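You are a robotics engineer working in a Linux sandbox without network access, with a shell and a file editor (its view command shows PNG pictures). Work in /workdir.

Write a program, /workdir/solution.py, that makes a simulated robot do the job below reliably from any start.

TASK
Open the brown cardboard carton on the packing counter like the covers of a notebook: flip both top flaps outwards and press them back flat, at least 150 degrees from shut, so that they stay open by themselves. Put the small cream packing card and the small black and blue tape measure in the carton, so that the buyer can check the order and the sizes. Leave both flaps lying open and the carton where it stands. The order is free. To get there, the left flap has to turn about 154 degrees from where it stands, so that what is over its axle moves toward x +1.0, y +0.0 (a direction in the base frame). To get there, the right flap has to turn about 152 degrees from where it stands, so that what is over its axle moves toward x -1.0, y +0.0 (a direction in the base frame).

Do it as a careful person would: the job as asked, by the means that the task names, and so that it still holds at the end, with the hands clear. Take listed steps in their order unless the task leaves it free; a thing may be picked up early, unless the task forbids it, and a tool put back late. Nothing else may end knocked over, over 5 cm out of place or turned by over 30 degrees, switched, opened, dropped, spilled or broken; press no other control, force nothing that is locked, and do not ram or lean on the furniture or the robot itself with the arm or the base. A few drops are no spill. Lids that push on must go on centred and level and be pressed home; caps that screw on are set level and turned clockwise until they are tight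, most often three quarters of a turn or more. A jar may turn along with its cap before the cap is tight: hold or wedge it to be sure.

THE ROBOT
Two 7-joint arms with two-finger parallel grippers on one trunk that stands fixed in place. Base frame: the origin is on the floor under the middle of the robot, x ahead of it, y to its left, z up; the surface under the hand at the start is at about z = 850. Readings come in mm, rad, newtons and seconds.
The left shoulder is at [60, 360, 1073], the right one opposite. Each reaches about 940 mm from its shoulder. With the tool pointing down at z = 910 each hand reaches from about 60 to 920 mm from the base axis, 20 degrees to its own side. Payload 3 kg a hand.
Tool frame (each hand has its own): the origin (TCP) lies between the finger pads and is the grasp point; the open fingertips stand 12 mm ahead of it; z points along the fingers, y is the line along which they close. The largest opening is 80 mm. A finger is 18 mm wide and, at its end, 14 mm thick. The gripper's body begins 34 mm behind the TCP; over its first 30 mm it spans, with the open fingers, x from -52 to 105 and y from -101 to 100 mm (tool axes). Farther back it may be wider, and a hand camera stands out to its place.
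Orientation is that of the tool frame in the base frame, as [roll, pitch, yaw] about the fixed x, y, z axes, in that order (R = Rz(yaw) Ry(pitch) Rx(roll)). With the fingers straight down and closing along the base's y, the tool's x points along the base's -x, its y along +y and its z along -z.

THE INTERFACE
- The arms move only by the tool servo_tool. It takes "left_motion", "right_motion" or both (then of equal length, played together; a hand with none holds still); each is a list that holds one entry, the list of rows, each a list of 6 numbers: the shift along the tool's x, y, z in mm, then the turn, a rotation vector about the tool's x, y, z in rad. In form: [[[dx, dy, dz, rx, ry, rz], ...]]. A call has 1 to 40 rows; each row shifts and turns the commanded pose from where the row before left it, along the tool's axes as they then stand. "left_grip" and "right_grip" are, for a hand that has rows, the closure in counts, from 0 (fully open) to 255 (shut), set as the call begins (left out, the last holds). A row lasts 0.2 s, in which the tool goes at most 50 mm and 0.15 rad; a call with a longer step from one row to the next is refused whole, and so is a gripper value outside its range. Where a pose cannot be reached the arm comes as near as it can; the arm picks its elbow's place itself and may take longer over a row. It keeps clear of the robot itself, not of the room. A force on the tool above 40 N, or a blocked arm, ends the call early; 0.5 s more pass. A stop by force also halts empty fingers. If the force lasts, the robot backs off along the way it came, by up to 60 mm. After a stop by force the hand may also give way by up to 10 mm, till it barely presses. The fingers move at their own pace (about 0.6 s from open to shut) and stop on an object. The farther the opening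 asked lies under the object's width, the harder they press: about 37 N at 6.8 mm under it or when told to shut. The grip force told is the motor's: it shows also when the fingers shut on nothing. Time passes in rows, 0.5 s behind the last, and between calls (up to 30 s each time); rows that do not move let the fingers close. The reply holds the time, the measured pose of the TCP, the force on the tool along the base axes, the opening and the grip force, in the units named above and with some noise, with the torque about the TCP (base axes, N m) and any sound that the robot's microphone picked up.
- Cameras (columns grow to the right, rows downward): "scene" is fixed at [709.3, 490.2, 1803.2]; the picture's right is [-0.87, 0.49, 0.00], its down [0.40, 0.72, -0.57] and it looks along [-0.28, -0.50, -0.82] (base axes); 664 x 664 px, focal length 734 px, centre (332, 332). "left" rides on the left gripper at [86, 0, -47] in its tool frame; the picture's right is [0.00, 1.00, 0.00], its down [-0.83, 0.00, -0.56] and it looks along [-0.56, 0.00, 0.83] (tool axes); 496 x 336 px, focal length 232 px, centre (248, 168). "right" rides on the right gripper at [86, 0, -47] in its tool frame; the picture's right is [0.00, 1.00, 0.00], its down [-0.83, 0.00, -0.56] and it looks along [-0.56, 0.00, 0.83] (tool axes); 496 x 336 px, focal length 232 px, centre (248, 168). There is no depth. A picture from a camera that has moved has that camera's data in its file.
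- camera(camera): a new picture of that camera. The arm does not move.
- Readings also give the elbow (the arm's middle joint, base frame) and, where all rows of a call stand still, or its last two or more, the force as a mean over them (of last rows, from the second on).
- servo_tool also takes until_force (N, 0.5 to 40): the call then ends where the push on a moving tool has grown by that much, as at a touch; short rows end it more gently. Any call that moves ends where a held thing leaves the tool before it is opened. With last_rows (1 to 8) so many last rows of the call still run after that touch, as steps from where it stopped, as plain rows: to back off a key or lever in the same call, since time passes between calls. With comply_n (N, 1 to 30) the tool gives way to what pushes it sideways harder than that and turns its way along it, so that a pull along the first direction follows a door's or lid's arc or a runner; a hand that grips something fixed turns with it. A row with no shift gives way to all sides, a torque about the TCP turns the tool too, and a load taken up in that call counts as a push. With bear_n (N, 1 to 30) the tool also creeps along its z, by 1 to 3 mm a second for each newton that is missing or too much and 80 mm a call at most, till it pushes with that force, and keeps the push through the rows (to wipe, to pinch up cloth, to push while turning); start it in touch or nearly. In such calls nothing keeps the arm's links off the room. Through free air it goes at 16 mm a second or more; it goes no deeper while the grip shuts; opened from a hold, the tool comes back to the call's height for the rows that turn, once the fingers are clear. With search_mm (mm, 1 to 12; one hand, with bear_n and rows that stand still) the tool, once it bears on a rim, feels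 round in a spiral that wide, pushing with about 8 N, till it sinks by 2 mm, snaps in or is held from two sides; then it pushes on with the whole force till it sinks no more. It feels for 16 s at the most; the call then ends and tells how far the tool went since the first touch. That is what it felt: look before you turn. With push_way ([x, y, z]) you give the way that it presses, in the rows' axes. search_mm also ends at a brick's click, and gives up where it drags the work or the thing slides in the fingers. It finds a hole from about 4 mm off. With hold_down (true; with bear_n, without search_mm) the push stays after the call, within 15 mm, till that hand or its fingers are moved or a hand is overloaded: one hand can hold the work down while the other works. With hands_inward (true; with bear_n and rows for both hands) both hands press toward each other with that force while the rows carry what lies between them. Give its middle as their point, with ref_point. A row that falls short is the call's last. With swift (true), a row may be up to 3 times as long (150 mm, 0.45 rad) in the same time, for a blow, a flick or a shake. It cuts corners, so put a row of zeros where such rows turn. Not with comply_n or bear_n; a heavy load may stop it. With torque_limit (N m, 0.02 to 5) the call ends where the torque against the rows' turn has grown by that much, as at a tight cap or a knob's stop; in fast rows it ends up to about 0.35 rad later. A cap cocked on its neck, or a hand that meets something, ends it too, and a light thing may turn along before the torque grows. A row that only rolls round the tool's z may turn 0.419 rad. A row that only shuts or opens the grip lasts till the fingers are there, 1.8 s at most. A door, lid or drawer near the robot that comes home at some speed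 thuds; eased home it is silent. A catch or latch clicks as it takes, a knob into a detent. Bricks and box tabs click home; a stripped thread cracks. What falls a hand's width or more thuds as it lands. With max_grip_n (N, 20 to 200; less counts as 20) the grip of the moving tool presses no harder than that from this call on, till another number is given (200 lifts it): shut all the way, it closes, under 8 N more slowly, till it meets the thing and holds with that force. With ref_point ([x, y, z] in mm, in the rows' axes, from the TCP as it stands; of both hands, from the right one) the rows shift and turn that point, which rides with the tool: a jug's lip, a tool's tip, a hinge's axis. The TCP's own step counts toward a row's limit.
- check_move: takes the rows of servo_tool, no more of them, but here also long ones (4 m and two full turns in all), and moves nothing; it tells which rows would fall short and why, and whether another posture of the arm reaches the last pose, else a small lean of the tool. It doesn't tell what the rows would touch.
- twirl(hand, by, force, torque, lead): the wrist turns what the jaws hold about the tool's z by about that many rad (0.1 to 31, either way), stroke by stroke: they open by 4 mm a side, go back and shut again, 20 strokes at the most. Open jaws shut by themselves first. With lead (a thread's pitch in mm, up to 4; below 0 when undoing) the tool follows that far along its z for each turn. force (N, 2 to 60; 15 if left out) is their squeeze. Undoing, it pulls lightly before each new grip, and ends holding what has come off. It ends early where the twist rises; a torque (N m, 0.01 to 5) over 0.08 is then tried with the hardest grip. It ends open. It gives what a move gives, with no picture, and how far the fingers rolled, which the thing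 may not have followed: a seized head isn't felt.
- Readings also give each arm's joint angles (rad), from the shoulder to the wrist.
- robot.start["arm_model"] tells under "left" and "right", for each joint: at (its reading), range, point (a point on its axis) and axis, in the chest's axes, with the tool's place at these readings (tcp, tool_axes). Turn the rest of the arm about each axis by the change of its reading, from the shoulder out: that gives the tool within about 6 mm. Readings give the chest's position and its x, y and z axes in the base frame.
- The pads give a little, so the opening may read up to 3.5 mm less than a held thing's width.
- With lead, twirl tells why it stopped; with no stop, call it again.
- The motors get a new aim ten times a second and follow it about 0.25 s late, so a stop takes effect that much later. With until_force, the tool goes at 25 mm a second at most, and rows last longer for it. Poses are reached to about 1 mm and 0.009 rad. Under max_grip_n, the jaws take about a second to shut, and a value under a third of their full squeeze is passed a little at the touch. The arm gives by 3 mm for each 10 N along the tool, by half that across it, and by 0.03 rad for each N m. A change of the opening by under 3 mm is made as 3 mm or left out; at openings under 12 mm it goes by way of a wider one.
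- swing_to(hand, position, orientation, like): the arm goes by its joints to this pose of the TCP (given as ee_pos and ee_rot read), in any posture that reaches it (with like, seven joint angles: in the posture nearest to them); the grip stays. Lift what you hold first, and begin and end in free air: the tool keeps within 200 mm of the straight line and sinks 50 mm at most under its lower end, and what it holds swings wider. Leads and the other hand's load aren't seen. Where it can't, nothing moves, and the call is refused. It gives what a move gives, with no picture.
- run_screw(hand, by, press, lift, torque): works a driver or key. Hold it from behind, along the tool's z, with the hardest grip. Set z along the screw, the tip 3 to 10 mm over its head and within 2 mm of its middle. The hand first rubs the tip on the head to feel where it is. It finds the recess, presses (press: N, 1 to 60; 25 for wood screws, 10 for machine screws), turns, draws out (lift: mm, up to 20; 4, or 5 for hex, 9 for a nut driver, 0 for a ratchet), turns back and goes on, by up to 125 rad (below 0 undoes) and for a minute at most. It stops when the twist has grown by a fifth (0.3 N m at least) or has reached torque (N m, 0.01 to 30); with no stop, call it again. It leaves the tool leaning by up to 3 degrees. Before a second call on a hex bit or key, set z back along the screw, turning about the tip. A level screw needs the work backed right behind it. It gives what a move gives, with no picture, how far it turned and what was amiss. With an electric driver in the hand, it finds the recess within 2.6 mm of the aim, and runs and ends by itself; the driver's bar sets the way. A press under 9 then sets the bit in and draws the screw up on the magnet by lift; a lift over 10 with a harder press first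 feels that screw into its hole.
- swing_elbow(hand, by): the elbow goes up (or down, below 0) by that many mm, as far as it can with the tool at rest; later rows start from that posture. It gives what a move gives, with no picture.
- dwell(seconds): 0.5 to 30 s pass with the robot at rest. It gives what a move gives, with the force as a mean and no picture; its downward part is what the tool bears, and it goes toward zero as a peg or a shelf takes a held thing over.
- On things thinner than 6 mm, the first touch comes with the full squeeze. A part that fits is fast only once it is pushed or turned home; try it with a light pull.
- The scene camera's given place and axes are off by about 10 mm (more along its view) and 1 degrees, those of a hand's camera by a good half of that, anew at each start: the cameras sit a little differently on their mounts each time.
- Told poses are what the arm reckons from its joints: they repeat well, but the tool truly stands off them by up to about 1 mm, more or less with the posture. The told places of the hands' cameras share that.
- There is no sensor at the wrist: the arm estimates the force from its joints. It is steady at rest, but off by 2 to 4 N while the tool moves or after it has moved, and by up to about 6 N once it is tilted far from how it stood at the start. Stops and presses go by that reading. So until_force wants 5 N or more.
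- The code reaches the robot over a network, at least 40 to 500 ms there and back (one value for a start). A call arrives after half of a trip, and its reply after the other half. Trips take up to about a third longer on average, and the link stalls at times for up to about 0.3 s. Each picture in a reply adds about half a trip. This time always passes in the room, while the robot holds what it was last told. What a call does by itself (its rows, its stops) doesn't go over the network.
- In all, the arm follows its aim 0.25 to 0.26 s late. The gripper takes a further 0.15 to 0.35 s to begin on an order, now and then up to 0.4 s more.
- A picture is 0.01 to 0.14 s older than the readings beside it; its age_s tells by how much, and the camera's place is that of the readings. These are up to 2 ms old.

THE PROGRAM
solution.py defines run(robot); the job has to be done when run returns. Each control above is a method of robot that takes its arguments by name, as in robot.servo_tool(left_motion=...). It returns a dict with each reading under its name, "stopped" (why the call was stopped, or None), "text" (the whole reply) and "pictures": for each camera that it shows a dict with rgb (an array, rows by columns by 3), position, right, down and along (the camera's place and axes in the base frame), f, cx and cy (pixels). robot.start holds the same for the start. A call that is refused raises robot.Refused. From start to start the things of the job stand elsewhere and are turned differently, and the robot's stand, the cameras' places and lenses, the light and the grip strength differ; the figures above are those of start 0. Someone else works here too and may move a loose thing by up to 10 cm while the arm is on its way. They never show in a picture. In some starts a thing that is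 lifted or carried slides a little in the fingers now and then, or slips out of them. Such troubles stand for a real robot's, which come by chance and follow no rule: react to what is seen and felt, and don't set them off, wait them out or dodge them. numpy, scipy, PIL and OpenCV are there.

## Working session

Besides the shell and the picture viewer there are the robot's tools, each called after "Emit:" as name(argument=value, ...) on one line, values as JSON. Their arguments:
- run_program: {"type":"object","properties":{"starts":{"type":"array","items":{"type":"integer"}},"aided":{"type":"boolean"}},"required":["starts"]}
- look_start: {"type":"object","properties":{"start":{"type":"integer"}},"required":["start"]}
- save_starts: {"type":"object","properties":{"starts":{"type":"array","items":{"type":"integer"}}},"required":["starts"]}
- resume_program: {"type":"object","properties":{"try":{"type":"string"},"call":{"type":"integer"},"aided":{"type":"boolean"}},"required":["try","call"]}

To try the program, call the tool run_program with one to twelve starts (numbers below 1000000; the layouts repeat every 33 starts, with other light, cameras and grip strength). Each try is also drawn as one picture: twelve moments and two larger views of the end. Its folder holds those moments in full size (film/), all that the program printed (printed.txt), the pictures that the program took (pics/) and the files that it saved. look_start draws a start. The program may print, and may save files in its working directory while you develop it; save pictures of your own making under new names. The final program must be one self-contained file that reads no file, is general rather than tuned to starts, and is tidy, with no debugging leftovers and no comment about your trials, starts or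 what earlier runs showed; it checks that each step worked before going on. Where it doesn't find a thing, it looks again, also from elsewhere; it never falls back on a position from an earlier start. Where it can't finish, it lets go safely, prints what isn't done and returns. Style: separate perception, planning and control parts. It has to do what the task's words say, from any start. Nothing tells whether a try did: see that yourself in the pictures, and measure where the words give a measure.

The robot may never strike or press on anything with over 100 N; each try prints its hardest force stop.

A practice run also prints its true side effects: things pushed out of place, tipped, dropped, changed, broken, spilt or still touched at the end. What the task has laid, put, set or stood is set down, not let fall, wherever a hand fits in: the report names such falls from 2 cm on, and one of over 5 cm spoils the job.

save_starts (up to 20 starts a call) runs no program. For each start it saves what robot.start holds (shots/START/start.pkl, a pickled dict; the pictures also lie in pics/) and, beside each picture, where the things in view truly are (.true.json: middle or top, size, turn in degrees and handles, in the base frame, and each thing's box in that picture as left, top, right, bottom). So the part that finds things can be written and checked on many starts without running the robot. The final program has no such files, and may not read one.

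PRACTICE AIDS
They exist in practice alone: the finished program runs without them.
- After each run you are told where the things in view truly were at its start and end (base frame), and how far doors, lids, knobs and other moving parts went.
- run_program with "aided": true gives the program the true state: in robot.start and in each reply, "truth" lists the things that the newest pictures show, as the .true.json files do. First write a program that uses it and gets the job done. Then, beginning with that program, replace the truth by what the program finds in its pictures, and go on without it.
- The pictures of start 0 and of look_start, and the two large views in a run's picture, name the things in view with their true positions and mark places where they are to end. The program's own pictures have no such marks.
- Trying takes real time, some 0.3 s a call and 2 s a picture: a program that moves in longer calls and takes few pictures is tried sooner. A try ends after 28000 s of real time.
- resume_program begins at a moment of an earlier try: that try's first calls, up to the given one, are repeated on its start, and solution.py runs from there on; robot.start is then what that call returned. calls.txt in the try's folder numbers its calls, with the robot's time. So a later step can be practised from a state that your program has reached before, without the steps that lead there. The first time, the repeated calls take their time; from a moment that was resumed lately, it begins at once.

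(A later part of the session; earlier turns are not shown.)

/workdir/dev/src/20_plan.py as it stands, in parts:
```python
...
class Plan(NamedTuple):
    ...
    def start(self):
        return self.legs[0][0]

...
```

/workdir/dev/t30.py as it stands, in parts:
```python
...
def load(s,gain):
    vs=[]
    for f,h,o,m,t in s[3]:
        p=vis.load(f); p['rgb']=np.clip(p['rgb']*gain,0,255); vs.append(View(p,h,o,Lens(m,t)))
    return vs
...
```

```bash
cd /workdir; cp dev/old/solution_067.py solution.py; awk '/check/{c++; if(c<=3)print; next}{if(c>3)print "      ...",c,"checks"; c=0; print}' runs/071_start287/log.txt | cut -c1-230 | sed -n 1,125p
```

```text
    [0] find_carton 12 [698.2  40.7 -62.2  11.4  12.8] err [ 0.2  0.7 -0.2] true 10.8 12.9 1.7s
    [1] find_bottle 12 [1000.9   99.6] true None 0.4s
    [2] find_card 12 [ 610.8 -421.5  850.5] -0  err [ 0.8 -1.5  0.5 -0.1] 0.9s
    [3] find_tape 12 [807.1 303.4 883.5] 122 True err [ 0.1 -0.6  0.5 -0.4] 11.3s
open_flap 1
    plan right [ 659.7   38.5 1084.9] z [0.23, -0.44, -0.87] cost 31 room 40 open 0 33.1s
      #17  46.9 r 14 [ 660.    37.1 1084.3] F [2.3, 0.4, 0.2] w 0.0 q [ 0.7  0.7  0.1  1.1 -0.6  1.5 -1.2] ez 1272.1 
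    [4] find_carton 1 [696.2  38.7 -62.2  11.4  12.8] err [-1.8 -1.3 -0.2] true 10.8 12.9 0.0s
    plan right [ 657.7   36.6 1084.9] z [0.23, -0.44, -0.87] cost 31 room 40 open 0 1.5s
      #20  49.1 r 1 [ 658.3   36.8 1085. ] F [1.6, 0.2, -0.2] w 0.0 q [ 0.7  0.7  0.1  1.1 -0.6  1.5 -1.2] ez 1273.9 
      #21  50.5 r 3 [657.9  35.4 997.5] F [0.6, 0.8, 0.5] w 0.0 q [ 0.6  0.6  0.1  1.3 -0.4  1.3 -1.2] ez 1275.9 
      #22  52.9 r 8 [658.2  36.1 961.3] F [1.6, 0.1, 0.0] w 0.0 q [ 0.6  0.7  0.1  1.4 -0.4  1.2 -1.2] ez 1267.9 
      #23  54.5 r 4 [664.5  22.4 963. ] F [-0.1, 3.1, -0.7] w 0.0 q [ 0.6  0.7  0.1  1.4 -0.4  1.2 -1.2] ez 1271.1 
      #24  59.3 r 20 [ 746.3 -130.4  982.2] F [2.5, 0.0, -1.3] w 0.0 q [ 0.6  0.7 -0.1  1.4 -0.8  1.2 -1.2] ez 1272.1 
      #25  60.8 r 3 [ 748.8 -135.4  972.6] F [2.4, 0.3, -0.3] w 0.0 q [ 0.6  0.7 -0.1  1.4 -0.8  1.2 -1.2] ez 1269.0 
      #26  62.2 r 3 [ 748.7 -136.3 1062.9] F [2.5, 0.1, -1.0] w 0.0 q [ 0.6  0.6 -0.1  1.4 -0.8  1.3 -1.3] ez 1292.9 
      #28  66.3 r 14 [ 533.3 -260.2 1299.7] F [0.5, 0.2, 0.8] w 0.0 q [ 0.4 -0.3 -0.1  1.8 -0.   1.5 -0.7] ez 1399.0 
take_stock
    [5] find_carton 2 [700.6  36.8 -61.9 166.1   1.9] err [ 1.6 -1.2  0.1] true 165.9 0.9 0.2s
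    [6] find_tape 2 [806.1 306.  883.5] 126 True err [-0.9  2.   0.5  4.2] 0.4s
    [7] find_card 2 [ 611.4 -421.5  850.5] 0  err [ 1.4 -1.5  0.5  0.5] 0.1s
    [8] find_bottle 2 [1006.8   92.6] true ([1000.0, 100.0, 956.0], 0) 0.1s
put_tape
    plan left [780.6 340.7 957.4] z [0.34, -0.46, -0.82] cost 436 room 40 open 54 10.3s
      #32  81.9 l 26 [780.9 340.8 957.3] F [-0.3, 0.9, 1.7] w 54.5 q [ 2.  -1.4 -1.7  1.7 -1.1  0.9 -3.6] ez 1115.9 
    [9] find_tape 1 [807.7 304.4 883.5] 122 True err [ 0.7  0.4  0.5 -0.3] 0.2s
      check row 2: joint 2, 7 at its end (1 is at the shoulder); short by 10.0 mm and 0.017 rad; anoth
    plan left [785.1 341.  963.4] z [0.3, -0.49, -0.82] cost 445 room 40 open 54 5.6s
      #36  87.0 l 1 [784.5 341.2 964.5] F [-1.8, 0.2, 1.2] w 54.5 q [ 2.1 -1.7 -1.4  1.6 -1.4  1.2 -3.6] ez 1038.0 
      #37  89.9 l 6 [793.1 324.9 938.4] F [-1.1, 2.6, 1.7] w 54.5 q [ 2.1 -1.7 -1.4  1.6 -1.5  1.1 -3.6] ez 1029.0 
  SETBACK the left hand fell short
      #38  92.1 l 7 [ 787.8  333.4 1014.6] F [0.5, 1.5, 0.3] w 54.5 q [ 2.1 -1.5 -1.4  1.6 -1.3  1.2 -3.6] ez 1091.0 
      check row 2: joint 2, 7 at its end (1 is at the shoulder); short by 92.0 mm and 0.75 rad; anothe
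      #41  99.6 l 30 [ 532.7  335.2 1300.3] F [-2.2, -0.1, -0.5] w 54.5 q [ 1.3 -0.6 -0.9  1.8 -0.5  1.6 -0.5] ez 1363.8 
      #42 101.0 l 0 [ 533.2  334.8 1300.4] F [-1.1, -0.2, 2.5] w 54.5 q [ 1.  -0.5 -0.8  1.8 -0.3  1.6 -0.6] ez 1382.9 
      #43 102.0 l 0 [ 533.   334.9 1300.6] F [0.8, -0.2, 1.6] w 54.5 q [ 1.  -0.5 -0.8  1.8 -0.3  1.6 -0.6] ez 1383.1 
      #44 104.2 l 3 [ 533.   334.9 1300.6] F [1.0, -0.1, 1.6] w 0.0 q [ 1.  -0.5 -0.8  1.8 -0.3  1.6 -0.6] ez 1383.1 
take_stock
    [10] find_carton 2 [700.4  36.9 -61.8 166.2   1.8] err [ 1.4 -1.1  0.2] true 165.9 0.9 0.1s
    [11] find_tape 2 [806.1 305.8 883.5] 127 True err [-0.9  1.8  0.5  4.6] 0.4s
    [12] find_card 2 [ 611.4 -421.4  850.5] 1  err [ 1.4 -1.4  0.5  0.6] 0.1s
    [13] find_bottle 2 [1004.1   94.8] true ([1000.0, 100.0, 956.0], 0) 0.1s
put_tape
    plan left [780.4 340.4 957.4] z [0.34, -0.46, -0.82] cost 436 room 40 open 54 10.2s
      #48 118.3 l 26 [780.8 340.1 956.4] F [-0.2, 0.2, 1.3] w 53.8 q [ 2.  -1.3 -1.7  1.7 -1.   0.8 -3.6] ez 1138.0 
    [14] find_tape 1 [807.7 304.5 883.5] 122 True err [ 0.7  0.5  0.5 -0.1] 0.3s
      check row 4: joint 2, 7 at its end (1 is at the shoulder); short by 6.0 mm and 0.07 rad; another
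    plan left [777.3 353.2 944.2] z [0.4, -0.65, -0.64] cost 449 room 28 open 54 5.7s
      #52 130.5 l 40 [777.5 352.3 947.3] F [0.3, 0.7, 1.5] w 53.8 q [ 2.3 -0.8 -2.3  1.8  0.4  0.5  0.4] ez 1266.1 
      #53 133.4 l 10 [776.9 353.7 945. ] F [-0.2, 1.2, 1.9] w 53.8 q [ 2.4 -0.7 -2.4  1.8  0.7  0.6  1.4] ez 1275.1 
    [15] find_tape 1 [808.1 305.2 883.5] 122 True err [ 1.1  1.2  0.5 -0.3] 0.1s
    plan left [777.8 354.  944.2] z [0.4, -0.65, -0.64] cost 449 room 28 open 54 6.4s
      #56 137.9 l 1 [778.1 354.4 943.8] F [-1.0, 1.2, -1.2] w 53.8 q [ 2.4 -0.7 -2.4  1.8  0.7  0.6  1.4] ez 1272.8 
      #57 141.7 l 5 [808.1 305.1 895.5] F [0.3, 0.9, 0.1] w 53.8 q [ 2.5 -0.9 -2.4  1.7  0.6  0.4  1.5] ez 1226.0 
    [16] find_tape 1 [807.  305.6 883.5] 122 True err [0.  1.6 0.5 0.1] 0.1s
      #59 144.6 l 3 [808.  305.1 895.7] F [0.9, 0.8, 0.3] w 31.9 q [ 2.5 -0.9 -2.4  1.7  0.6  0.4  1.5] ez 1227.0 
      #60 146.6 l 6 [777.6 353.8 943.9] F [2.1, 0.7, -2.0] w 31.9 q [ 2.3 -0.7 -2.3  1.8  0.6  0.5  1.4] ez 1268.0 
      check row 5: joint 1, 7 at its end (1 is at the shoulder); short by 30.0 mm and 0.0 rad; another
      check row 5: joint 1, 7 at its end (1 is at the shoulder); short by 19.0 mm and 0.0 rad; another
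      check row 2: joint 3, 7 at its end (1 is at the shoulder); short by 50.0 mm and 0.977 rad; anoth
      ... 32 checks
      #93 160.1 l 11 [808.9 305.  966.5] F [-0.5, 1.6, 0.9] w 31.9 q [ 2.5 -0.8 -2.4  1.7  0.5  0.5  1.6] ez 1261.9 
      #94 161.5 l 3 [807.4 306.3 930.3] F [-1.1, 1.0, -0.7] w 31.9 q [ 2.5 -0.8 -2.4  1.7  0.5  0.5  1.5] ez 1244.1 
      #95 166.6 l 21 [809.2 303.9 895.5] F [0.1, 0.2, 1.1] w 31.9 q [ 2.5 -0.9 -2.4  1.7  0.5  0.4  1.5] ez 1223.0 stopped in row 21 (left hand): the force on the tool changed by as much as was asked; the commanded pose now l
      #96 168.4 l 3 [809.2 303.9 895.6] F [-0.2, 0.5, 1.3] w 54.0 q [ 2.5 -0.9 -2.4  1.7  0.5  0.4  1.5] ez 1223.0 
  SETBACK there is no room for the hand, or no arm reaches
      #97 170.7 l 7 [801.3 317.3 968.8] F [1.1, 1.3, 1.8] w 54.0 q [ 2.4 -0.8 -2.3  1.7  0.5  0.5  1.6] ez 1265.0 
      #99 177.9 l 30 [ 532.8  335.9 1299.9] F [1.5, -0.8, 1.3] w 54.0 q [ 1.2 -0.5 -0.9  1.8 -0.4  1.6 -0.6] ez 1371.0 
      #100 179.2 l 0 [ 533.2  335.1 1300.7] F [0.6, 1.6, 0.8] w 54.0 q [ 1.1 -0.5 -0.8  1.8 -0.3  1.6 -0.6] ez 1383.0 
      #101 180.3 l 0 [ 533.2  334.9 1300.7] F [0.5, 1.4, 0.5] w 54.0 q [ 1.1 -0.5 -0.8  1.8 -0.3  1.6 -0.6] ez 1383.0 
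      #102 182.4 l 3 [ 533.2  334.9 1300.7] F [0.4, 1.6, 0.6] w 0.0 q [ 1.1 -0.5 -0.8  1.8 -0.3  1.6 -0.6] ez 1383.0 
take_stock
    [17] find_carton 2 [700.5  36.9 -61.8 166.4   1.7] err [ 1.5 -1.1  0.2] true 165.9 0.9 0.1s
    [18] find_tape 2 [807.1 305.  883.5] 127 True err [-1.9  2.   0.5  5.1] 0.5s
    [19] find_card 2 [ 611.5 -421.5  850.5] 0  err [ 1.5 -1.5  0.5  0.2] 0.1s
    [20] find_bottle 2 [1003.5   95.9] true ([1000.0, 100.0, 956.0], 0) 0.1s
put_tape
    plan left [781.2 339.3 957.4] z [0.35, -0.46, -0.82] cost 437 room 40 open 54 9.3s
      #106 197.2 l 26 [782.5 338.3 958.2] F [1.1, 1.3, 1.4] w 54.0 q [ 2.1 -1.3 -1.8  1.7 -1.   0.8 -3.6] ez 1145.0 
    [21] find_tape 1 [809.3 303.6 883.5] 122 True err [0.3 0.6 0.5 0.3] 0.2s
    plan left [795.6 325.3 966.5] z [0.18, -0.29, -0.94] cost 456 room 36 open 54 5.9s
      #109 202.1 l 6 [795.6 325.6 966. ] F [0.5, 0.7, 1.1] w 54.0 q [ 2.2 -1.3 -1.7  1.5 -1.1  1.2 -3.6] ez 1143.9 
    [22] find_tape 1 [809.8 304.2 883.5] 122 True err [ 0.8  1.2  0.5 -0.1] 0.2s
    plan left [796.3 326.  966.5] z [0.18, -0.29, -0.94] cost 456 room 37 open 54 7.1s
      #112 206.6 l 1 [796.6 326.9 966.6] F [-0.1, 0.7, -0.3] w 54.0 q [ 2.2 -1.4 -1.6  1.5 -1.2  1.2 -3.6] ez 1134.1 
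      #113 210.4 l 6 [809.7 303.6 895.2] F [-0.8, 0.7, 0.2] w 54.0 q [ 2.3 -1.4 -1.7  1.4 -1.2  1.1 -3.6] ez 1102.0 
    [23] find_tape 1 [809.1 304.5 883.5] 121 True err [ 0.1  1.5  0.5 -0.5] 0.1s
      #115 213.2 l 3 [809.6 303.5 895.2] F [-0.3, -0.4, 0.7] w 31.9 q [ 2.3 -1.4 -1.7  1.4 -1.2  1.1 -3.6] ez 1102.0 
      #116 215.2 l 6 [796.1 325.7 966.5] F [-0.1, 0.9, -3.5] w 31.9 q [ 2.2 -1.4 -1.6  1.5 -1.2  1.2 -3.6] ez 1131.0 
      check row 5: joint 1 at its end (1 is at the shoulder); short by 57.0 mm and 0.0 rad; another po
      check row 5: joint 1 at its end (1 is at the shoulder); short by 28.0 mm and 0.0 rad; another po
      check row 5: joint 1 at its end (1 is at the shoulder); short by 56.0 mm and 1.204 rad; another 
      ... 8 checks
    plan left [ 635.2  -61.6 1045. ] z [0.16, -0.3, -0.94] cost 1381 room 40 open 54 12.3s
      #126 224.0 l 25 [ 635.   -61.6 1043.9] F [-0.3, -1.9, -1.2] w 31.9 q [ 2.7 -1.3 -1.5  1.6 -1.3  1.3 -3. ] ez 1164.0 
      #127 226.2 l 7 [ 635.5  -61.6 1009.8] F [0.0, 1.8, -0.6] w 31.9 q [ 2.7 -1.3 -1.5  1.7 -1.4  1.2 -3. ] ez 1152.0 
      #128 231.4 l 21 [634.7 -60.5 973.9] F [-1.0, -0.3, 0.8] w 31.9 q [ 2.7 -1.4 -1.6  1.7 -1.4  1.2 -3. ] ez 1139.1 stopped in row 21 (left hand): the force on the tool changed by as much as was asked; the commanded pose now l
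      #129 233.2 l 3 [634.9 -60.5 972.7] F [-1.2, 0.5, -0.2] w 54.0 q [ 2.7 -1.4 -1.6  1.7 -1.4  1.2 -3. ] ez 1139.1 
      #130 235.1 l 5 [ 624.4  -40.7 1041.6] F [-0.2, 0.8, -0.1] w 54.0 q [ 2.6 -1.3 -1.5  1.7 -1.3  1.3 -3. ] ez 1171.8 
    [24] find_tape 1 [633.1 -62.  962.5] 118 True err [ 1.1  1.   1.5 -0.4] 0.5s
      check row 2: joint 7 at its end (1 is at the shoulder); short by 16.0 mm and 0.105 rad; another 
      #134 243.5 l 30 [ 532.6  335.3 1299.5] F [-0.2, -0.3, 0.3] w 54.0 q [ 1.5 -0.8 -0.9  1.8 -0.6  1.7 -0.4] ez 1335.2 
      #135 245.2 l 0 [ 533.4  334.4 1300. ] F [-1.0, -0.1, -0.2] w 54.0 q [ 1.1 -0.5 -0.8  1.8 -0.3  1.6 -0.6] ez 1383.1 
      #136 246.2 l 0 [ 533.   334.7 1300.2] F [-0.5, -1.3, -0.5] w 54.0 q [ 1.1 -0.5 -0.8  1.8 -0.3  1.6 -0.6] ez 1383.0 
      #137 248.6 l 3 [ 533.   334.7 1300.2] F [-0.6, -1.3, -0.6] w 0.0 q [ 1.1 -0.5 -0.8  1.8 -0.3  1.6 -0.6] ez 1383.0 
take_stock
    [25] find_carton 2 [700.5  36.9 -61.8 166.3   1.8] err [ 1.5 -1.1  0.2] true 165.9 0.9 0.1s
    [26] find_tape 2 [633.1 -62.  962.5] 118 True err [ 1.1  1.   1.5 -0.4] 1.0s
    [27] find_card 2 [ 610.8 -421.4  850.5] 0  err [ 0.8 -1.4  0.5  0.1] 0.1s
    [28] find_bottle 2 [1004.1   95.2] true ([1000.0, 100.0, 956.0], 0) 0.1s
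open_flap -1
      check row 5: the arm is stretched; short by 12.0 mm and 0.052 rad; another posture of the arm re
      check row 5: joint 7 at its end (1 is at the shoulder); short by 68.0 mm and 0.681 rad; another 
      check row 5: the arm is stretched; short by 13.0 mm and 0.052 rad; another posture of the arm re
      ... 48 checks
  SETBACK there is no room for the hand, or no arm reaches
      #188 267.9 l 0 [ 533.   334.7 1300.2] F [-0.6, -1.2, -0.5] w 0.0 q [ 1.1 -0.5 -0.8  1.8 -0.3  1.6 -0.6] ez 1383.0 
      #189 268.9 l 0 [ 533.   334.7 1300.2] F [-0.5, -1.4, -0.5] w 0.0 q [ 1.1 -0.5 -0.8  1.8 -0.3  1.6 -0.6] ez 1383.0 
      #190 270.0 l 0 [ 533.   334.7 1300.2] F [-0.5, -1.4, -0.3] w 0.0 q [ 1.1 -0.5 -0.8  1.8 -0.3  1.6 -0.6] ez 1383.0 
take_stock
    [29] find_carton 2 [700.3  36.8 -61.8 166.3   1.9] err [ 1.3 -1.2  0.2] true 165.9 0.9 0.1s
    [30] find_tape 2 [633.1 -62.  962.5] 118 True err [ 1.1  1.   1.5 -0.4] 1.0s
    [31] find_card 2 [ 610.7 -421.5  850.5] -0  err [ 0.7 -1.5  0.5 -0.2] 0.1s
    [32] find_bottle 2 [1003.6   95.6] true ([1000.0, 100.0, 956.0], 0) 0.1s
open_flap -1
```

```bash
cd /workdir; for s in 320 254; do echo == $s; awk '/check/{c++; if(c<=2)print; next}{if(c>2)print "      ...",c,"checks"; c=0; print}' runs/071_start$s/log.txt | grep -v "find_\(card\|bottle\|carton\)" | awk '/put_card/{exit}{print}' | grep -v "^      #.* r [0-9]* \[" | cut -c1-175 | sed -n 5,200p | awk '/^      #/{n++; if(n%3!=1) next}{print}' ; done | head -120
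```

```text
== 320
take_stock
    [6] find_tape 2 [807.1 303.4 883.5] 126 True err [ 0.1 -0.6  0.5  3.9] 0.3s
put_tape
    plan left [781.8 338.2 957.4] z [0.34, -0.46, -0.82] cost 436 room 40 open 54 8.5s
      #32  82.9 l 26 [782.1 337.2 957.9] F [-2.1, 0.5, 0.3] w 53.8 q [-1.1  1.4  1.4  1.7 -1.1  0.9 -3.6] ez 1128.1 
    [9] find_tape 1 [808.5 302.8 883.5] 122 True err [ 1.5 -1.2  0.5 -0.4] 0.2s
      check row 2: joint 2, 7 at its end (1 is at the shoulder); short by 19.0 mm and 0.017 rad; anoth
      check row 2: joint 2, 7 at its end (1 is at the shoulder); short by 10.0 mm and 0.017 rad; anoth
      ... 3 checks
    plan left [778.4 351.8 944.2] z [0.4, -0.65, -0.64] cost 449 room 26 open 54 6.5s
    [10] find_tape 1 [808.4 302.7 883.5] 122 True err [ 1.4 -1.3  0.5 -0.3] 0.2s
    plan left [785.8 339.3 957.4] z [0.3, -0.49, -0.82] cost 433 room 40 open 54 5.4s
      #42 103.6 l 6 [785.6 339.3 956.7] F [0.2, 1.5, -0.2] w 53.8 q [-0.5  0.6  0.5  1.7  0.4  0.6  1.7] ez 1290.2 
    [11] find_tape 1 [808.4 302.7 883.5] 122 True err [ 1.4 -1.3  0.5 -0.4] 0.2s
    plan left [785.9 339.3 957.4] z [0.3, -0.49, -0.82] cost 433 room 40 open 54 5.2s
    [12] find_tape 1 [808.4 303.6 883.5] 119 True err [ 1.4 -0.4  0.5 -2.5] 0.1s
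      #48 114.1 l 3 [808.7 302.4 895.5] F [-1.8, 1.6, 1.6] w 31.9 q [-0.4  0.8  0.5  1.6  0.4  0.6  1.7] ez 1247.0 
    plan left [ 818.6   34.9 1045. ] z [0.27, -0.51, -0.82] cost 375 room 40 open 54 0.6s
      #52 123.8 l 8 [ 818.4   34.1 1009.3] F [0.1, 2.4, -0.1] w 31.9 q [ 0.6  0.8 -0.3  1.2  0.9  0.8  2. ] ez 1241.1 
      #55 132.7 l 5 [ 800.    71.1 1032.2] F [-0.8, -0.4, 0.7] w 54.0 q [ 0.5  0.6 -0.3  1.4  0.9  0.8  1.9] ez 1277.9 
    [13] find_tape 1 [820.2  34.1 962.5] 119 True err [ 2.2 -0.9  1.5  1.2] 0.1s
take_stock
    [15] find_tape 2 [820.2  34.1 962.5] 119 True err [ 2.2 -0.9  1.5  1.2] 0.8s
open_flap -1
    plan right [ 678.2    2.7 1066. ] z [-0.24, 0.44, -0.87] cost 82 room 22 open 0 1.9s
    plan right [ 677.6    3.1 1066. ] z [-0.24, 0.44, -0.87] cost 82 room 23 open 0 1.3s
take_stock
    [20] find_tape 2 [820.2  34.1 962.5] 119 True err [ 2.2 -1.9  1.5  1.2] 0.5s
put_tape
    plan left [ 797.8   21.6 1045.5] z [0.3, 0.17, -0.94] cost 210 room 18 open 80 4.0s
      #78 179.2 l 18 [ 798.7   21.4 1045.2] F [-0.4, 1.8, 0.5] w 79.6 q [ 0.5  0.9 -0.1  0.9 -0.3  1.2 -2.1] ez 1218.0 
    [23] find_tape 1 [819.6  34.7 962.5] 120 True err [ 1.6 -1.3  1.5  1.7] 0.1s
    plan left [ 797.3   21.9 1045.5] z [0.3, 0.17, -0.94] cost 210 room 18 open 80 5.2s
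    [24] find_tape 1 [820.6  34.8 962.5] 117 True err [ 2.6 -1.2  1.5 -1.5] 0.1s
      #84 190.1 l 3 [819.2  34.7 974.8] F [0.7, 1.7, 0.0] w 69.2 q [ 0.5  1.  -0.1  0.9 -0.3  1.1 -2.1] ez 1181.1 
    plan left [ 837.6  113.6 1040. ] z [0.3, 0.16, -0.94] cost 58 room 7 open 80 1.4s
      #88 200.2 l 22 [841.6 116.1 938.8] F [0.1, 1.8, 0.2] w 69.2 q [ 0.4  0.9 -0.1  1.1 -0.2  0.9 -2.2] ez 1199.9 
      #91 209.9 l 10 [ 838.2  113.  1038.8] F [0.6, 0.2, -1.4] w 80.0 q [ 0.4  0.8 -0.1  1.  -0.2  1.1 -2.2] ez 1221.8 
    [25] find_tape 1 [842.  115.9 886.5] -62 True err [ 3.   0.9 -0.5  1.5] 0.0s
take_stock
== 254
take_stock
    [6] find_tape 2 [803.3 304.5 883.5] 126 True err [-3.7  0.5  0.5  3.7] 0.5s
put_tape
    plan left [778.3 339.4 957.4] z [0.33, -0.47, -0.82] cost 436 room 40 open 54 10.2s
      #32  76.7 l 26 [777.8 339.2 956.8] F [-1.1, -2.1, -1.1] w 53.9 q [ 2.  -1.4 -1.7  1.7 -1.1  0.9 -3.6] ez 1125.1 
    [9] find_tape 1 [806.4 303.9 883.5] 122 True err [-0.6 -0.1  0.5 -0.5] 0.2s
      check row 2: joint 2, 7 at its end (1 is at the shoulder); short by 38.0 mm and 0.017 rad; anoth
      check row 2: joint 2, 7 at its end (1 is at the shoulder); short by 19.0 mm and 0.017 rad; anoth
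      ... 3 checks
    plan left [776.4 352.9 944.2] z [0.4, -0.65, -0.64] cost 449 room 39 open 54 5.1s
    [10] find_tape 1 [807.4 303.7 883.5] 120 True err [ 0.4 -0.3  0.5 -1.6] 0.1s
    plan left [785.6 340.8 957.4] z [0.29, -0.49, -0.82] cost 433 room 40 open 54 4.5s
      #42  94.8 l 6 [785.1 341.2 957.1] F [-1.4, -1.4, -3.1] w 53.9 q [ 2.5 -0.7 -2.5  1.7  0.3  0.6  1.8] ez 1284.0 
    [11] find_tape 1 [806.7 304.1 883.5] 121 True err [-0.3  0.1  0.5 -0.9] 0.3s
    plan left [784.5 340.9 957.4] z [0.3, -0.49, -0.82] cost 433 room 40 open 54 4.6s
    [12] find_tape 1 [807.5 304.  883.5] 119 True err [ 0.5 -0.   0.5 -2.5] 0.1s
      #48 104.2 l 3 [807.4 304.2 896.9] F [-2.0, -1.1, -1.7] w 31.9 q [ 2.7 -0.8 -2.5  1.6  0.2  0.5  1.8] ez 1242.0 
      check row 4: joint 1, 7 at its end (1 is at the shoulder); short by 79.0 mm and 0.0 rad; another
      check row 2: joint 1, 3, 7 at its end (1 is at the shoulder); short by 64.0 mm and 1.292 rad; an
      ... 16 checks
      #67 111.5 l 3 [807.7 304.  932.7] F [0.5, -1.7, -4.6] w 31.9 q [ 2.6 -0.8 -2.5  1.6  0.2  0.6  1.9] ez 1258.1 
  SETBACK there is no room for the hand, or no arm reaches
      #70 120.7 l 7 [801.3 314.9 973.3] F [-0.7, -1.9, -0.5] w 53.9 q [ 2.6 -0.7 -2.5  1.6  0.2  0.6  1.9] ez 1277.1 
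      #74 130.8 l 0 [ 533.7  331.4 1300.3] F [-1.2, -1.7, -1.7] w 53.9 q [ 1.1 -0.5 -0.8  1.8 -0.3  1.6 -0.6] ez 1383.9 
take_stock
    [14] find_tape 2 [804.5 305.6 883.5] 126 True err [-3.5  0.6  0.5  4.6] 0.7s
put_tape
    plan left [779.4 340.5 957.4] z [0.33, -0.47, -0.82] cost 436 room 40 open 54 8.2s
    [17] find_tape 1 [806.6 305.1 883.5] 121 True err [-1.4  0.1  0.5  0.3] 0.4s
      check row 4: joint 2, 7 at its end (1 is at the shoulder); short by 7.0 mm and 0.087 rad; anothe
    plan left [776.8 354.3 944.2] z [0.4, -0.65, -0.64] cost 449 room 39 open 54 6.0s
      #83 157.7 l 40 [777.5 351.5 946.6] F [-1.5, -2.1, -1.4] w 53.8 q [ 2.3 -0.8 -2.2  1.8  0.3  0.5  0.5] ez 1254.1 
    [18] find_tape 1 [807.2 305.6 883.5] 120 True err [-0.8  0.6  0.5 -1.3] 0.2s
    plan left [778.7 355.5 944.2] z [0.38, -0.67, -0.64] cost 448 room 39 open 54 4.5s
      #88 167.3 l 5 [807.2 305.9 896.2] F [-0.6, -1.0, -2.1] w 53.8 q [ 2.5 -0.9 -2.4  1.6  0.5  0.5  1.5] ez 1224.1 
    [19] find_tape 1 [806.9 305.2 883.5] 121 True err [-1.1  0.2  0.5  0.2] 0.1s
      check row 5: joint 1, 7 at its end (1 is at the shoulder); short by 32.0 mm and 0.0 rad; another
      check row 2: joint 3, 7 at its end (1 is at the shoulder); short by 50.0 mm and 0.96 rad; anothe
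      ... 14 checks
      #106 175.8 l 6 [807.3 305.3 966.6] F [-1.9, -2.3, -2.9] w 31.9 q [ 2.5 -0.8 -2.3  1.7  0.5  0.6  1.6] ez 1258.2 
      #109 183.4 l 3 [806.7 306.7 896.3] F [-2.6, -2.6, -2.6] w 53.9 q [ 2.5 -0.9 -2.4  1.7  0.5  0.5  1.5] ez 1223.2 
  SETBACK there is no room for the hand, or no arm reaches
      #113 192.5 l 0 [ 533.6  331.  1300.3] F [-1.3, 0.6, -0.9] w 53.9 q [ 1.1 -0.4 -0.8  1.8 -0.3  1.6 -0.6] ez 1383.9 
take_stock
    [21] find_tape 2 [803.6 306.9 883.5] 124 True err [-3.4  0.9  0.5  4.4] 0.7s
put_tape
    plan left [789.1 328.1 966.5] z [0.19, -0.28, -0.94] cost 458 room 40 open 54 10.1s
      #119 206.8 l 14 [789.4 327.8 966.8] F [-0.5, 0.4, -0.8] w 54.0 q [ 0.6  0.7 -0.8  1.5  1.   1.  -1.5] ez 1268.0 
    [24] find_tape 1 [803.8 307.7 883.5] 118 True err [-3.2  1.7  0.5 -1.9] 0.1s
    plan left [791.7 330.3 966.5] z [0.16, -0.3, -0.94] cost 458 room 40 open 54 5.2s
    [25] find_tape 1 [803.  303.4 883.5] 110 True err [ -4.   -2.6   0.5 -10.4] 0.1s
      #125 216.2 l 3 [804.6 308.  896.4] F [-2.7, -0.4, -1.7] w 31.9 q [ 0.5  0.9 -0.7  1.4  1.   1.  -1.6] ez 1225.8 
    plan left [ 817.7   34.  1045. ] z [0.16, -0.3, -0.94] cost 372 room 36 open 54 0.4s
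      #129 225.3 l 7 [ 817.6   32.7 1009.7] F [-1.3, 0.4, -5.2] w 31.9 q [ 0.6  0.9 -0.5  1.   0.7  1.1 -1. ] ez 1205.1 
      #132 233.5 l 5 [ 805.9   54.4 1040.4] F [-0.5, -2.0, -1.1] w 53.9 q [ 0.6  0.8 -0.4  1.1  0.6  1.1 -1. ] ez 1239.2 
    [26] find_tape 1 [819.9  31.7 962.5] 122 True err [ 0.9 -0.3  1.5  4.3] 0.5s
take_stock
    [28] find_tape 2 [819.9  31.7 962.5] 122 True err [ 0.9 -0.3  1.5  4.3] 1.1s
open_flap -1
    plan right [ 677.4    1.1 1066. ] z [-0.24, 0.44, -0.87] cost 82 room 21 open 0 1.9s
    plan right [ 676.3    0.9 1066. ] z [-0.24, 0.44, -0.87] cost 82 room 22 open 0 1.0s
take_stock
    [33] find_tape 2 [817.1  28.8 962.5] 111 True err [-1.9 -3.2  1.5 -7.1] 0.1s
put_tape
    plan left [ 793.2   19.7 1045.5] z [0.32, 0.12, -0.94] cost 212 room 18 open 80 4.1s
      #155 273.2 l 18 [ 794.2   20.9 1045.8] F [-0.6, -1.6, -3.0] w 79.8 q [ 0.7  0.8 -0.4  1.   0.   1.1 -2.3] ez 1232.0 
    [36] find_tape 1 [819.6  31.6 962.5] 118 True err [ 0.6 -0.4  1.5  0.5] 0.0s
    plan left [ 797.    19.4 1045.5] z [0.3, 0.16, -0.94] cost 209 room 18 open 80 3.1s
    [37] find_tape 1 [820.8  31.8 962.5] 116 True err [ 1.8 -0.2  1.5 -1.6] 0.1s
      #161 282.6 l 3 [820.   31.5 974.4] F [-1.3, -0.2, -1.9] w 68.6 q [ 0.7  1.  -0.4  0.9  0.   1.1 -2.2] ez 1177.9 
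    plan left [ 836.1  112.6 1040. ] z [0.3, 0.16, -0.94] cost 58 room 7 open 80 0.3s
      #165 291.9 l 22 [839.2 114.  938.7] F [-1.2, -0.3, -3.7] w 68.6 q [ 0.6  1.  -0.4  1.1  0.1  0.9 -2.3] ez 1194.9 
      #168 301.3 l 10 [ 835.2  112.2 1036.9] F [-2.0, -2.1, -1.4] w 79.6 q [ 0.6  0.8 -0.4  1.   0.   1.1 -2.3] ez 1226.2 
    [38] find_tape 1 [840.6 115.  886.5] -63 True err [ 1.6  2.  -0.5  0.5] 0.0s
take_stock
```

```bash
cd /workdir; python3 - <<'E'
import pickle,glob,numpy as np
np.set_printoptions(precision=2,suppress=True,linewidth=200)
for s in range(33):
    try: st=pickle.load(open(f'shots/{s}/start.pkl','rb'))
    except Exception as e: print(s,e); continue
    print(s,np.array(st['left_joint angles']),np.array(st['right_joint angles']),np.array(st['chest position']))
st=pickle.load(open(f'shots/23/start.pkl','rb'))
for h in ('left','right'):
    print(h); 
    for k,v in st['arm_model'][h].items(): print(' ',k,np.array(v).tolist())
E
```

```text
0 [-0.01 -0.33 -0.03  1.93 -0.01  1.54 -0.03] [ 0.25 -0.16  0.09  1.81  0.01  1.49  0.34] [   0.1   -0.1 1072.9]
1 [ 0.12 -0.46  0.13  2.16  0.06  1.43  0.23] [ 0.36 -0.25  0.16  1.91  0.04  1.48  0.51] [   0.    -0.2 1073.1]
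2 [ 0.1  -0.33  0.13  1.91  0.04  1.56  0.21] [ 0.21  0.14  0.09  1.54 -0.01  1.46  0.29] [   0.    0. 1073.]
3 [ 0.08 -0.39  0.1   2.04  0.04  1.5   0.17] [ 0.27 -0.08  0.09  1.65  0.01  1.57  0.37] [   0.1    0.  1072.9]
4 [ 0.09 -0.03 -0.01  1.71  0.    1.46  0.08] [ 0.31 -0.15  0.09  1.73  0.01  1.56  0.4 ] [  -0.   -0. 1073.]
5 [ 0.07 -0.13 -0.03  1.79 -0.    1.49  0.04] [0.1  0.   0.08 1.75 0.   1.39 0.18] [  -0.     0.1 1073. ]
6 [ 0.   -0.32  0.08  2.    0.03  1.47  0.07] [ 0.14 -0.25  0.15  1.98  0.04  1.41  0.27] [   0.1   -0.1 1073. ]
7 [ 0.06 -0.54  0.08  2.16  0.04  1.52  0.13] [ 0.32 -0.12  0.1   1.68  0.01  1.58  0.42] [  -0.    -0.  1073.2]
8 [ 0.13 -0.43  0.13  2.16  0.06  1.41  0.25] [ 0.18  0.09  0.1   1.49 -0.01  1.57  0.28] [   0.1   -0.  1072.9]
9 [ 0.   -0.35  0.05  2.1   0.02  1.39  0.04] [ 0.54 -0.06  0.11  1.58  0.01  1.62  0.64] [  -0.1   -0.  1072.9]
10 [ 0.27 -0.23  0.13  1.98  0.03  1.39  0.38] [ 0.1  -0.39  0.13  2.05  0.05  1.48  0.22] [  -0.     0.1 1072.9]
11 [ 0.08 -0.26  0.08  2.06  0.02  1.34  0.16] [ 0.3  -0.1   0.09  1.77  0.01  1.47  0.39] [  -0.1   -0.  1072.9]
12 [ 0.14 -0.26  0.15  1.91  0.04  1.49  0.28] [ 0.03 -0.35  0.08  1.9   0.03  1.58  0.1 ] [  -0.2   -0.1 1073.1]
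13 [ 0.05 -0.04 -0.01  1.7   0.    1.49  0.04] [ 0.09 -0.2   0.08  1.95  0.02  1.39  0.17] [  -0.1    0.1 1072.9]
14 [ 0.04 -0.3   0.08  2.1   0.02  1.34  0.11] [ 0.13 -0.33  0.15  2.02  0.05  1.44  0.27] [   0.    -0.  1073.1]
15 [ 0.39  0.05  0.09  1.68 -0.    1.42  0.47] [ 0.02 -0.09 -0.01  1.76  0.    1.47  0.01] [   0.2   -0.1 1073. ]
16 [ 0.02 -0.19  0.07  1.97  0.01  1.36  0.09] [ 0.34 -0.09  0.09  1.78  0.01  1.45  0.42] [   0.2    0.  1073.1]
17 [ 0.14 -0.32  0.15  1.93  0.05  1.53  0.29] [ 0.17 -0.29  0.18  1.97  0.05  1.46  0.33] [   0.3   -0.  1073. ]
18 [ 0.09 -0.25  0.08  1.98  0.02  1.41  0.16] [ 0.13  0.15  0.08  1.54 -0.01  1.45  0.22] [  -0.    -0.2 1072.8]
19 [ 0.08 -0.28  0.12  2.    0.03  1.42  0.19] [ 0.45 -0.17  0.11  1.72  0.02  1.59  0.56] [   0.2    0.  1073. ]
20 [ 0.05 -0.24  0.13  1.85  0.03  1.53  0.17] [ 0.34  0.1   0.09  1.51 -0.01  1.52  0.43] [   0.1   -0.1 1073.1]
21 [ 0.04 -0.04  0.05  1.78  0.    1.4   0.1 ] [ 0.38  0.1   0.08  1.43 -0.01  1.61  0.46] [   0.2   -0.  1072.9]
22 [ 0.07 -0.5   0.1   2.19  0.05  1.45  0.16] [ 0.51 -0.12  0.1   1.66  0.01  1.59  0.61] [   0.1   -0.  1072.8]
23 [ 0.08 -0.13  0.03  1.83  0.01  1.44  0.11] [ 0.18 -0.29  0.17  2.05  0.05  1.38  0.33] [  -0.   -0. 1073.]
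24 [ 0.09 -0.44  0.12  2.14  0.05  1.44  0.2 ] [ 0.1  -0.21  0.13  2.    0.03  1.35  0.23] [  -0.    -0.  1072.9]
25 [ 0.16 -0.28  0.16  1.98  0.04  1.44  0.31] [ 0.12 -0.4   0.14  2.17  0.06  1.36  0.24] [   0.2   -0.1 1073.1]
26 [ 0.04 -0.33 -0.06  1.9  -0.02  1.58 -0.01] [ 0.43  0.06  0.1   1.54 -0.01  1.54  0.53] [   0.    0. 1073.]
27 [ 0.22 -0.26  0.14  2.    0.04  1.4   0.36] [ 0.05 -0.22  0.07  1.99  0.02  1.37  0.12] [   0.    -0.1 1073. ]
28 [-0.12 -0.35 -0.04  1.89 -0.01  1.61 -0.16] [ 0.58 -0.03  0.11  1.71  0.    1.46  0.69] [  -0.1   -0.2 1073.2]
29 [ 0.1  -0.29  0.06  1.98  0.02  1.46  0.15] [ 0.25 -0.07  0.1   1.64  0.01  1.58  0.35] [   0.1    0.1 1073.2]
30 [ 0.49 -0.03  0.1   1.61  0.    1.57  0.59] [-0.04 -0.34 -0.06  1.87 -0.02  1.61 -0.1 ] [  -0.2   -0.1 1073.2]
31 [-0.09 -0.15 -0.02  1.73 -0.    1.57 -0.11] [ 0.5   0.12  0.1   1.44 -0.01  1.58  0.6 ] [   0.1    0.1 1073. ]
32 [ 0.17 -0.33  0.16  1.96  0.05  1.51  0.32] [ 0.12 -0.    0.09  1.7   0.    1.45  0.2 ] [   0.1    0.  1073. ]
left
  at [0.08029, -0.13038, 0.03334, 1.82719, 0.00436, 1.44409, 0.11327]
  range [[-2.86234, 2.86234], [-1.72788, 1.72788], [-2.86234, 2.86234], [0.10472, 3.03687], [-2.86234, 2.86234], [-0.57596, 3.12414], [-3.64774, 2.07694]]
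  point [[60.0, 360.0, 0.0], [60.0, 360.0, 0.0], [19.1, 363.3, 313.3], [100.3, 354.0, 324.0], [489.1, 309.6, 357.6], [489.1, 309.6, 357.6], [576.6, 299.7, 250.6]]
  axis [[0.0, 0.0, -1.0], [0.0801, 0.9968, 0.0], [0.1295, -0.0104, -0.9915], [0.1131, 0.9936, 0.0043], [-0.9858, 0.1116, 0.1258], [0.1125, 0.9937, -0.0001], [-0.0005, 0.0001, 1.0]]
  slides [False, False, False, False, False, False, False]
  tcp [576.7, 299.7, 150.6]
  tool_axes [[-1.0, -0.0005, -0.0005], [-0.0005, 1.0, -0.0001], [0.0005, -0.0001, -1.0]]
right
  at [0.17541, -0.2899, 0.17453, 2.05495, 0.05306, 1.37462, 0.33423]
  range [[-2.86234, 2.86234], [-1.72788, 1.72788], [-2.86234, 2.86234], [0.10472, 3.03687], [-2.86234, 2.86234], [-0.57596, 3.12414], [-3.64774, 2.07694]]
  point [[60.0, -360.0, 0.0], [60.0, -360.0, 0.0], [-28.9, -375.8, 302.8], [45.2, -348.1, 326.0], [415.0, -215.8, 331.2], [415.0, -215.8, 331.2], [497.9, -187.0, 224.0]]
  axis [[0.0, 0.0, 1.0], [-0.1745, 0.9847, 0.0], [-0.2814, -0.0499, 0.9583], [-0.3357, 0.9407, -0.0496], [0.9266, 0.3203, -0.1969], [-0.3262, 0.9453, 0.0024], [-0.0028, 0.0016, -1.0]]
  slides [False, False, False, False, False, False, False]
  tcp [497.6, -186.8, 124.0]
  tool_axes [[-1.0, 0.0019, 0.0028], [0.0019, 1.0, 0.0016], [-0.0028, 0.0016, -1.0]]
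```

```bash
cd /workdir; cat > dev/fk.py <<'E'
import pickle,numpy as np
from scipy.spatial.transform import Rotation as R
st=pickle.load(open('/workdir/shots/23/start.pkl','rb'))
def fk(hand,q):
    m=st['arm_model'][hand]; Rm=np.eye(3); t=np.zeros(3)
    for a,p,ax,qq in zip(m['at'],m['point'],m['axis'],q):
        r=R.from_rotvec(np.array(ax)/np.linalg.norm(ax)*(qq-a)).as_matrix(); p=np.array(p)
        t=t+Rm@(p-r@p); Rm=Rm@r
    return t+Rm@np.array(m['tcp'])+st['chest position'], Rm@np.array(m['tool_axes']).T
if __name__=='__main__':
    for h in ('left','right'):
        for q7 in (-3.6,-0.785,2.07):
            p,A=fk(h,[0,0.3,0,1.6,0,1.24,q7]); print(h,q7,p.round(),'heading of -x %.0f'%np.degrees(np.arctan2(-A[1,0],-A[0,0])),A[:,2].round(2))
E
python3 dev/fk.py
cat > solution.py <<'E'
import numpy as np
def run(robot):
    def show(tag,r): print(tag,np.round(r['left_joint angles'],2),r['left_elbow'],r['left_ee_pos'],r['time'],r['stopped'])
    r=robot.start; show('start',r)
    r=robot.swing_elbow(hand='left',by=100); show('elbow',r); print(r['text'][:400])
    r=robot.servo_tool(left_motion=[[[0.0]*6]*3]); show('still',r)
    r=robot.servo_tool(left_motion=[[[0,0,10,0,0,0],[0,0,-10,0,0,0]]*3]); show('moved',r)
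    r=robot.swing_to(hand='left',position=list(r['left_ee_pos']),orientation=list(r['left_ee_rot']),like=[0.0,-0.3,0.0,1.8,0.0,1.5,-0.7]); show('swing',r)
E
```

```text
left -3.6 [ 710.  360. 1098.] heading of -x 154 [ 0. -0. -1.]
left -0.785 [ 711.  360. 1098.] heading of -x -45 [ 0. -0. -1.]
left 2.07 [ 711.  360. 1098.] heading of -x 119 [ 0. -0. -1.]
right -3.6 [ 711. -360. 1098.] heading of -x -154 [ 0.  0. -1.]
right -0.785 [ 710. -360. 1098.] heading of -x 45 [ 0.  0. -1.]
right 2.07 [ 711. -360. 1098.] heading of -x -119 [ 0.  0. -1.]
```

Emit:
resume_program(try="071_start287", call=44)

```text
start 287: the program ran to its end; ended at 111 s after 4 calls; force stops 0; side effects: none; picture: runs/072_start287/film.png
truly, at the start (base frame, mm): left flap middle [727.0, -14.0, 952.0], turned to 10.8 degrees (shut 0.0, open 170.0); right flap middle [669.0, 95.0, 954.0], turned to 12.9 degrees (shut 0.0, open 170.0); packing card middle [610.0, -420.0, 850.0], turned -90.0 degrees; unsealed red-marked Brivenn t-shirt carton middle [698.0, 40.0, 895.0], turned 118.0 degrees; tape measure middle [807.0, 304.0, 883.0], turned -58.0 degrees; rubber stamp middle [780.0, -330.0, 889.0], turned -90.0 degrees; bagged t-shirt middle [695.0, 41.0, 917.0]; bagged t-shirt middle [698.0, 41.0, 892.0]; bagged t-shirt middle [701.0, 42.0, 867.0]
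truly, at the end (base frame, mm): left flap middle [781.0, -116.0, 955.0], turned to 165.9 degrees (shut 0.0, open 170.0); right flap middle [671.0, 91.0, 942.0], turned to 0.9 degrees (shut 0.0, open 170.0); packing card middle [610.0, -420.0, 850.0], turned -90.0 degrees; unsealed red-marked Brivenn t-shirt carton middle [699.0, 38.0, 895.0], turned 118.0 degrees; tape measure middle [807.0, 304.0, 883.0], turned -58.0 degrees
truly, parts that move: left flap turns from 0 (shut) to 170 (open) degrees: 10.8 at the start, 10.8 to 165.9 on the way, 165.9 at the end; right flap turns from 0 (shut) to 170 (open) degrees: 12.9 at the start, 0.9 to 12.9 on the way, 0.9 at the end; top packing counter drawer slides from 0 (shut) to 488 (open) mm: 0 at the start, 0 to 0 on the way, 0 at the end; cash box key turns from 0 (shut) to 90 (open) degrees: 0 at the start, 0 to 0 on the way, 0 at the end; iron heat dial turns from 0 (shut) to 270 (open) degrees: 0 at the start, 0 to 0 on the way, 0 at the end
start [ 1.05 -0.46 -0.76  1.81 -0.3   1.57 -0.65] [67.0, 462.0, 1383.1] [532.8, 334.9, 1300.9] 104.2 None
elbow [ 0.38 -0.31 -0.28  1.82 -0.06  1.52 -0.85] [49.0, 388.9, 1397.8] [533.7, 334.2, 1299.9] 106.1 None
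time: 106.1
left_ee_pos: [533.7, 334.2, 1299.9]
left_ee_rot: [3.084, 0.08, 2.175]
left_ft_force: [0.1, 0.6, 0.6]
left_moment: [0.03, -0.03, 0.06]
left_gripper_width: 0.0
left_grasp_force: 19.3
left_joint angles: [0.382, -0.309, -0.276, 1.824, -0.059, 1.518, -0.848]
left_elbow: [49.0, 388.9, 1397.8]
left hand out of reach, approached as far as the arm can: row 1
right_ee_pos: [533.5, -260.3, 1299.7
still [ 0.38 -0.31 -0.28  1.82 -0.06  1.52 -0.85] [49.0, 388.9, 1397.8] [533.4, 334.3, 1300.2] 107.5 None
moved [ 0.38 -0.31 -0.27  1.83 -0.06  1.52 -0.85] [48.1, 389.0, 1398.0] [533.0, 334.9, 1300.9] 109.5 None
swing [ 0.14 -0.3  -0.08  1.82  0.    1.52 -0.9 ] [46.9, 369.1, 1399.0] [532.8, 335.8, 1301.2] 111.0 None
```

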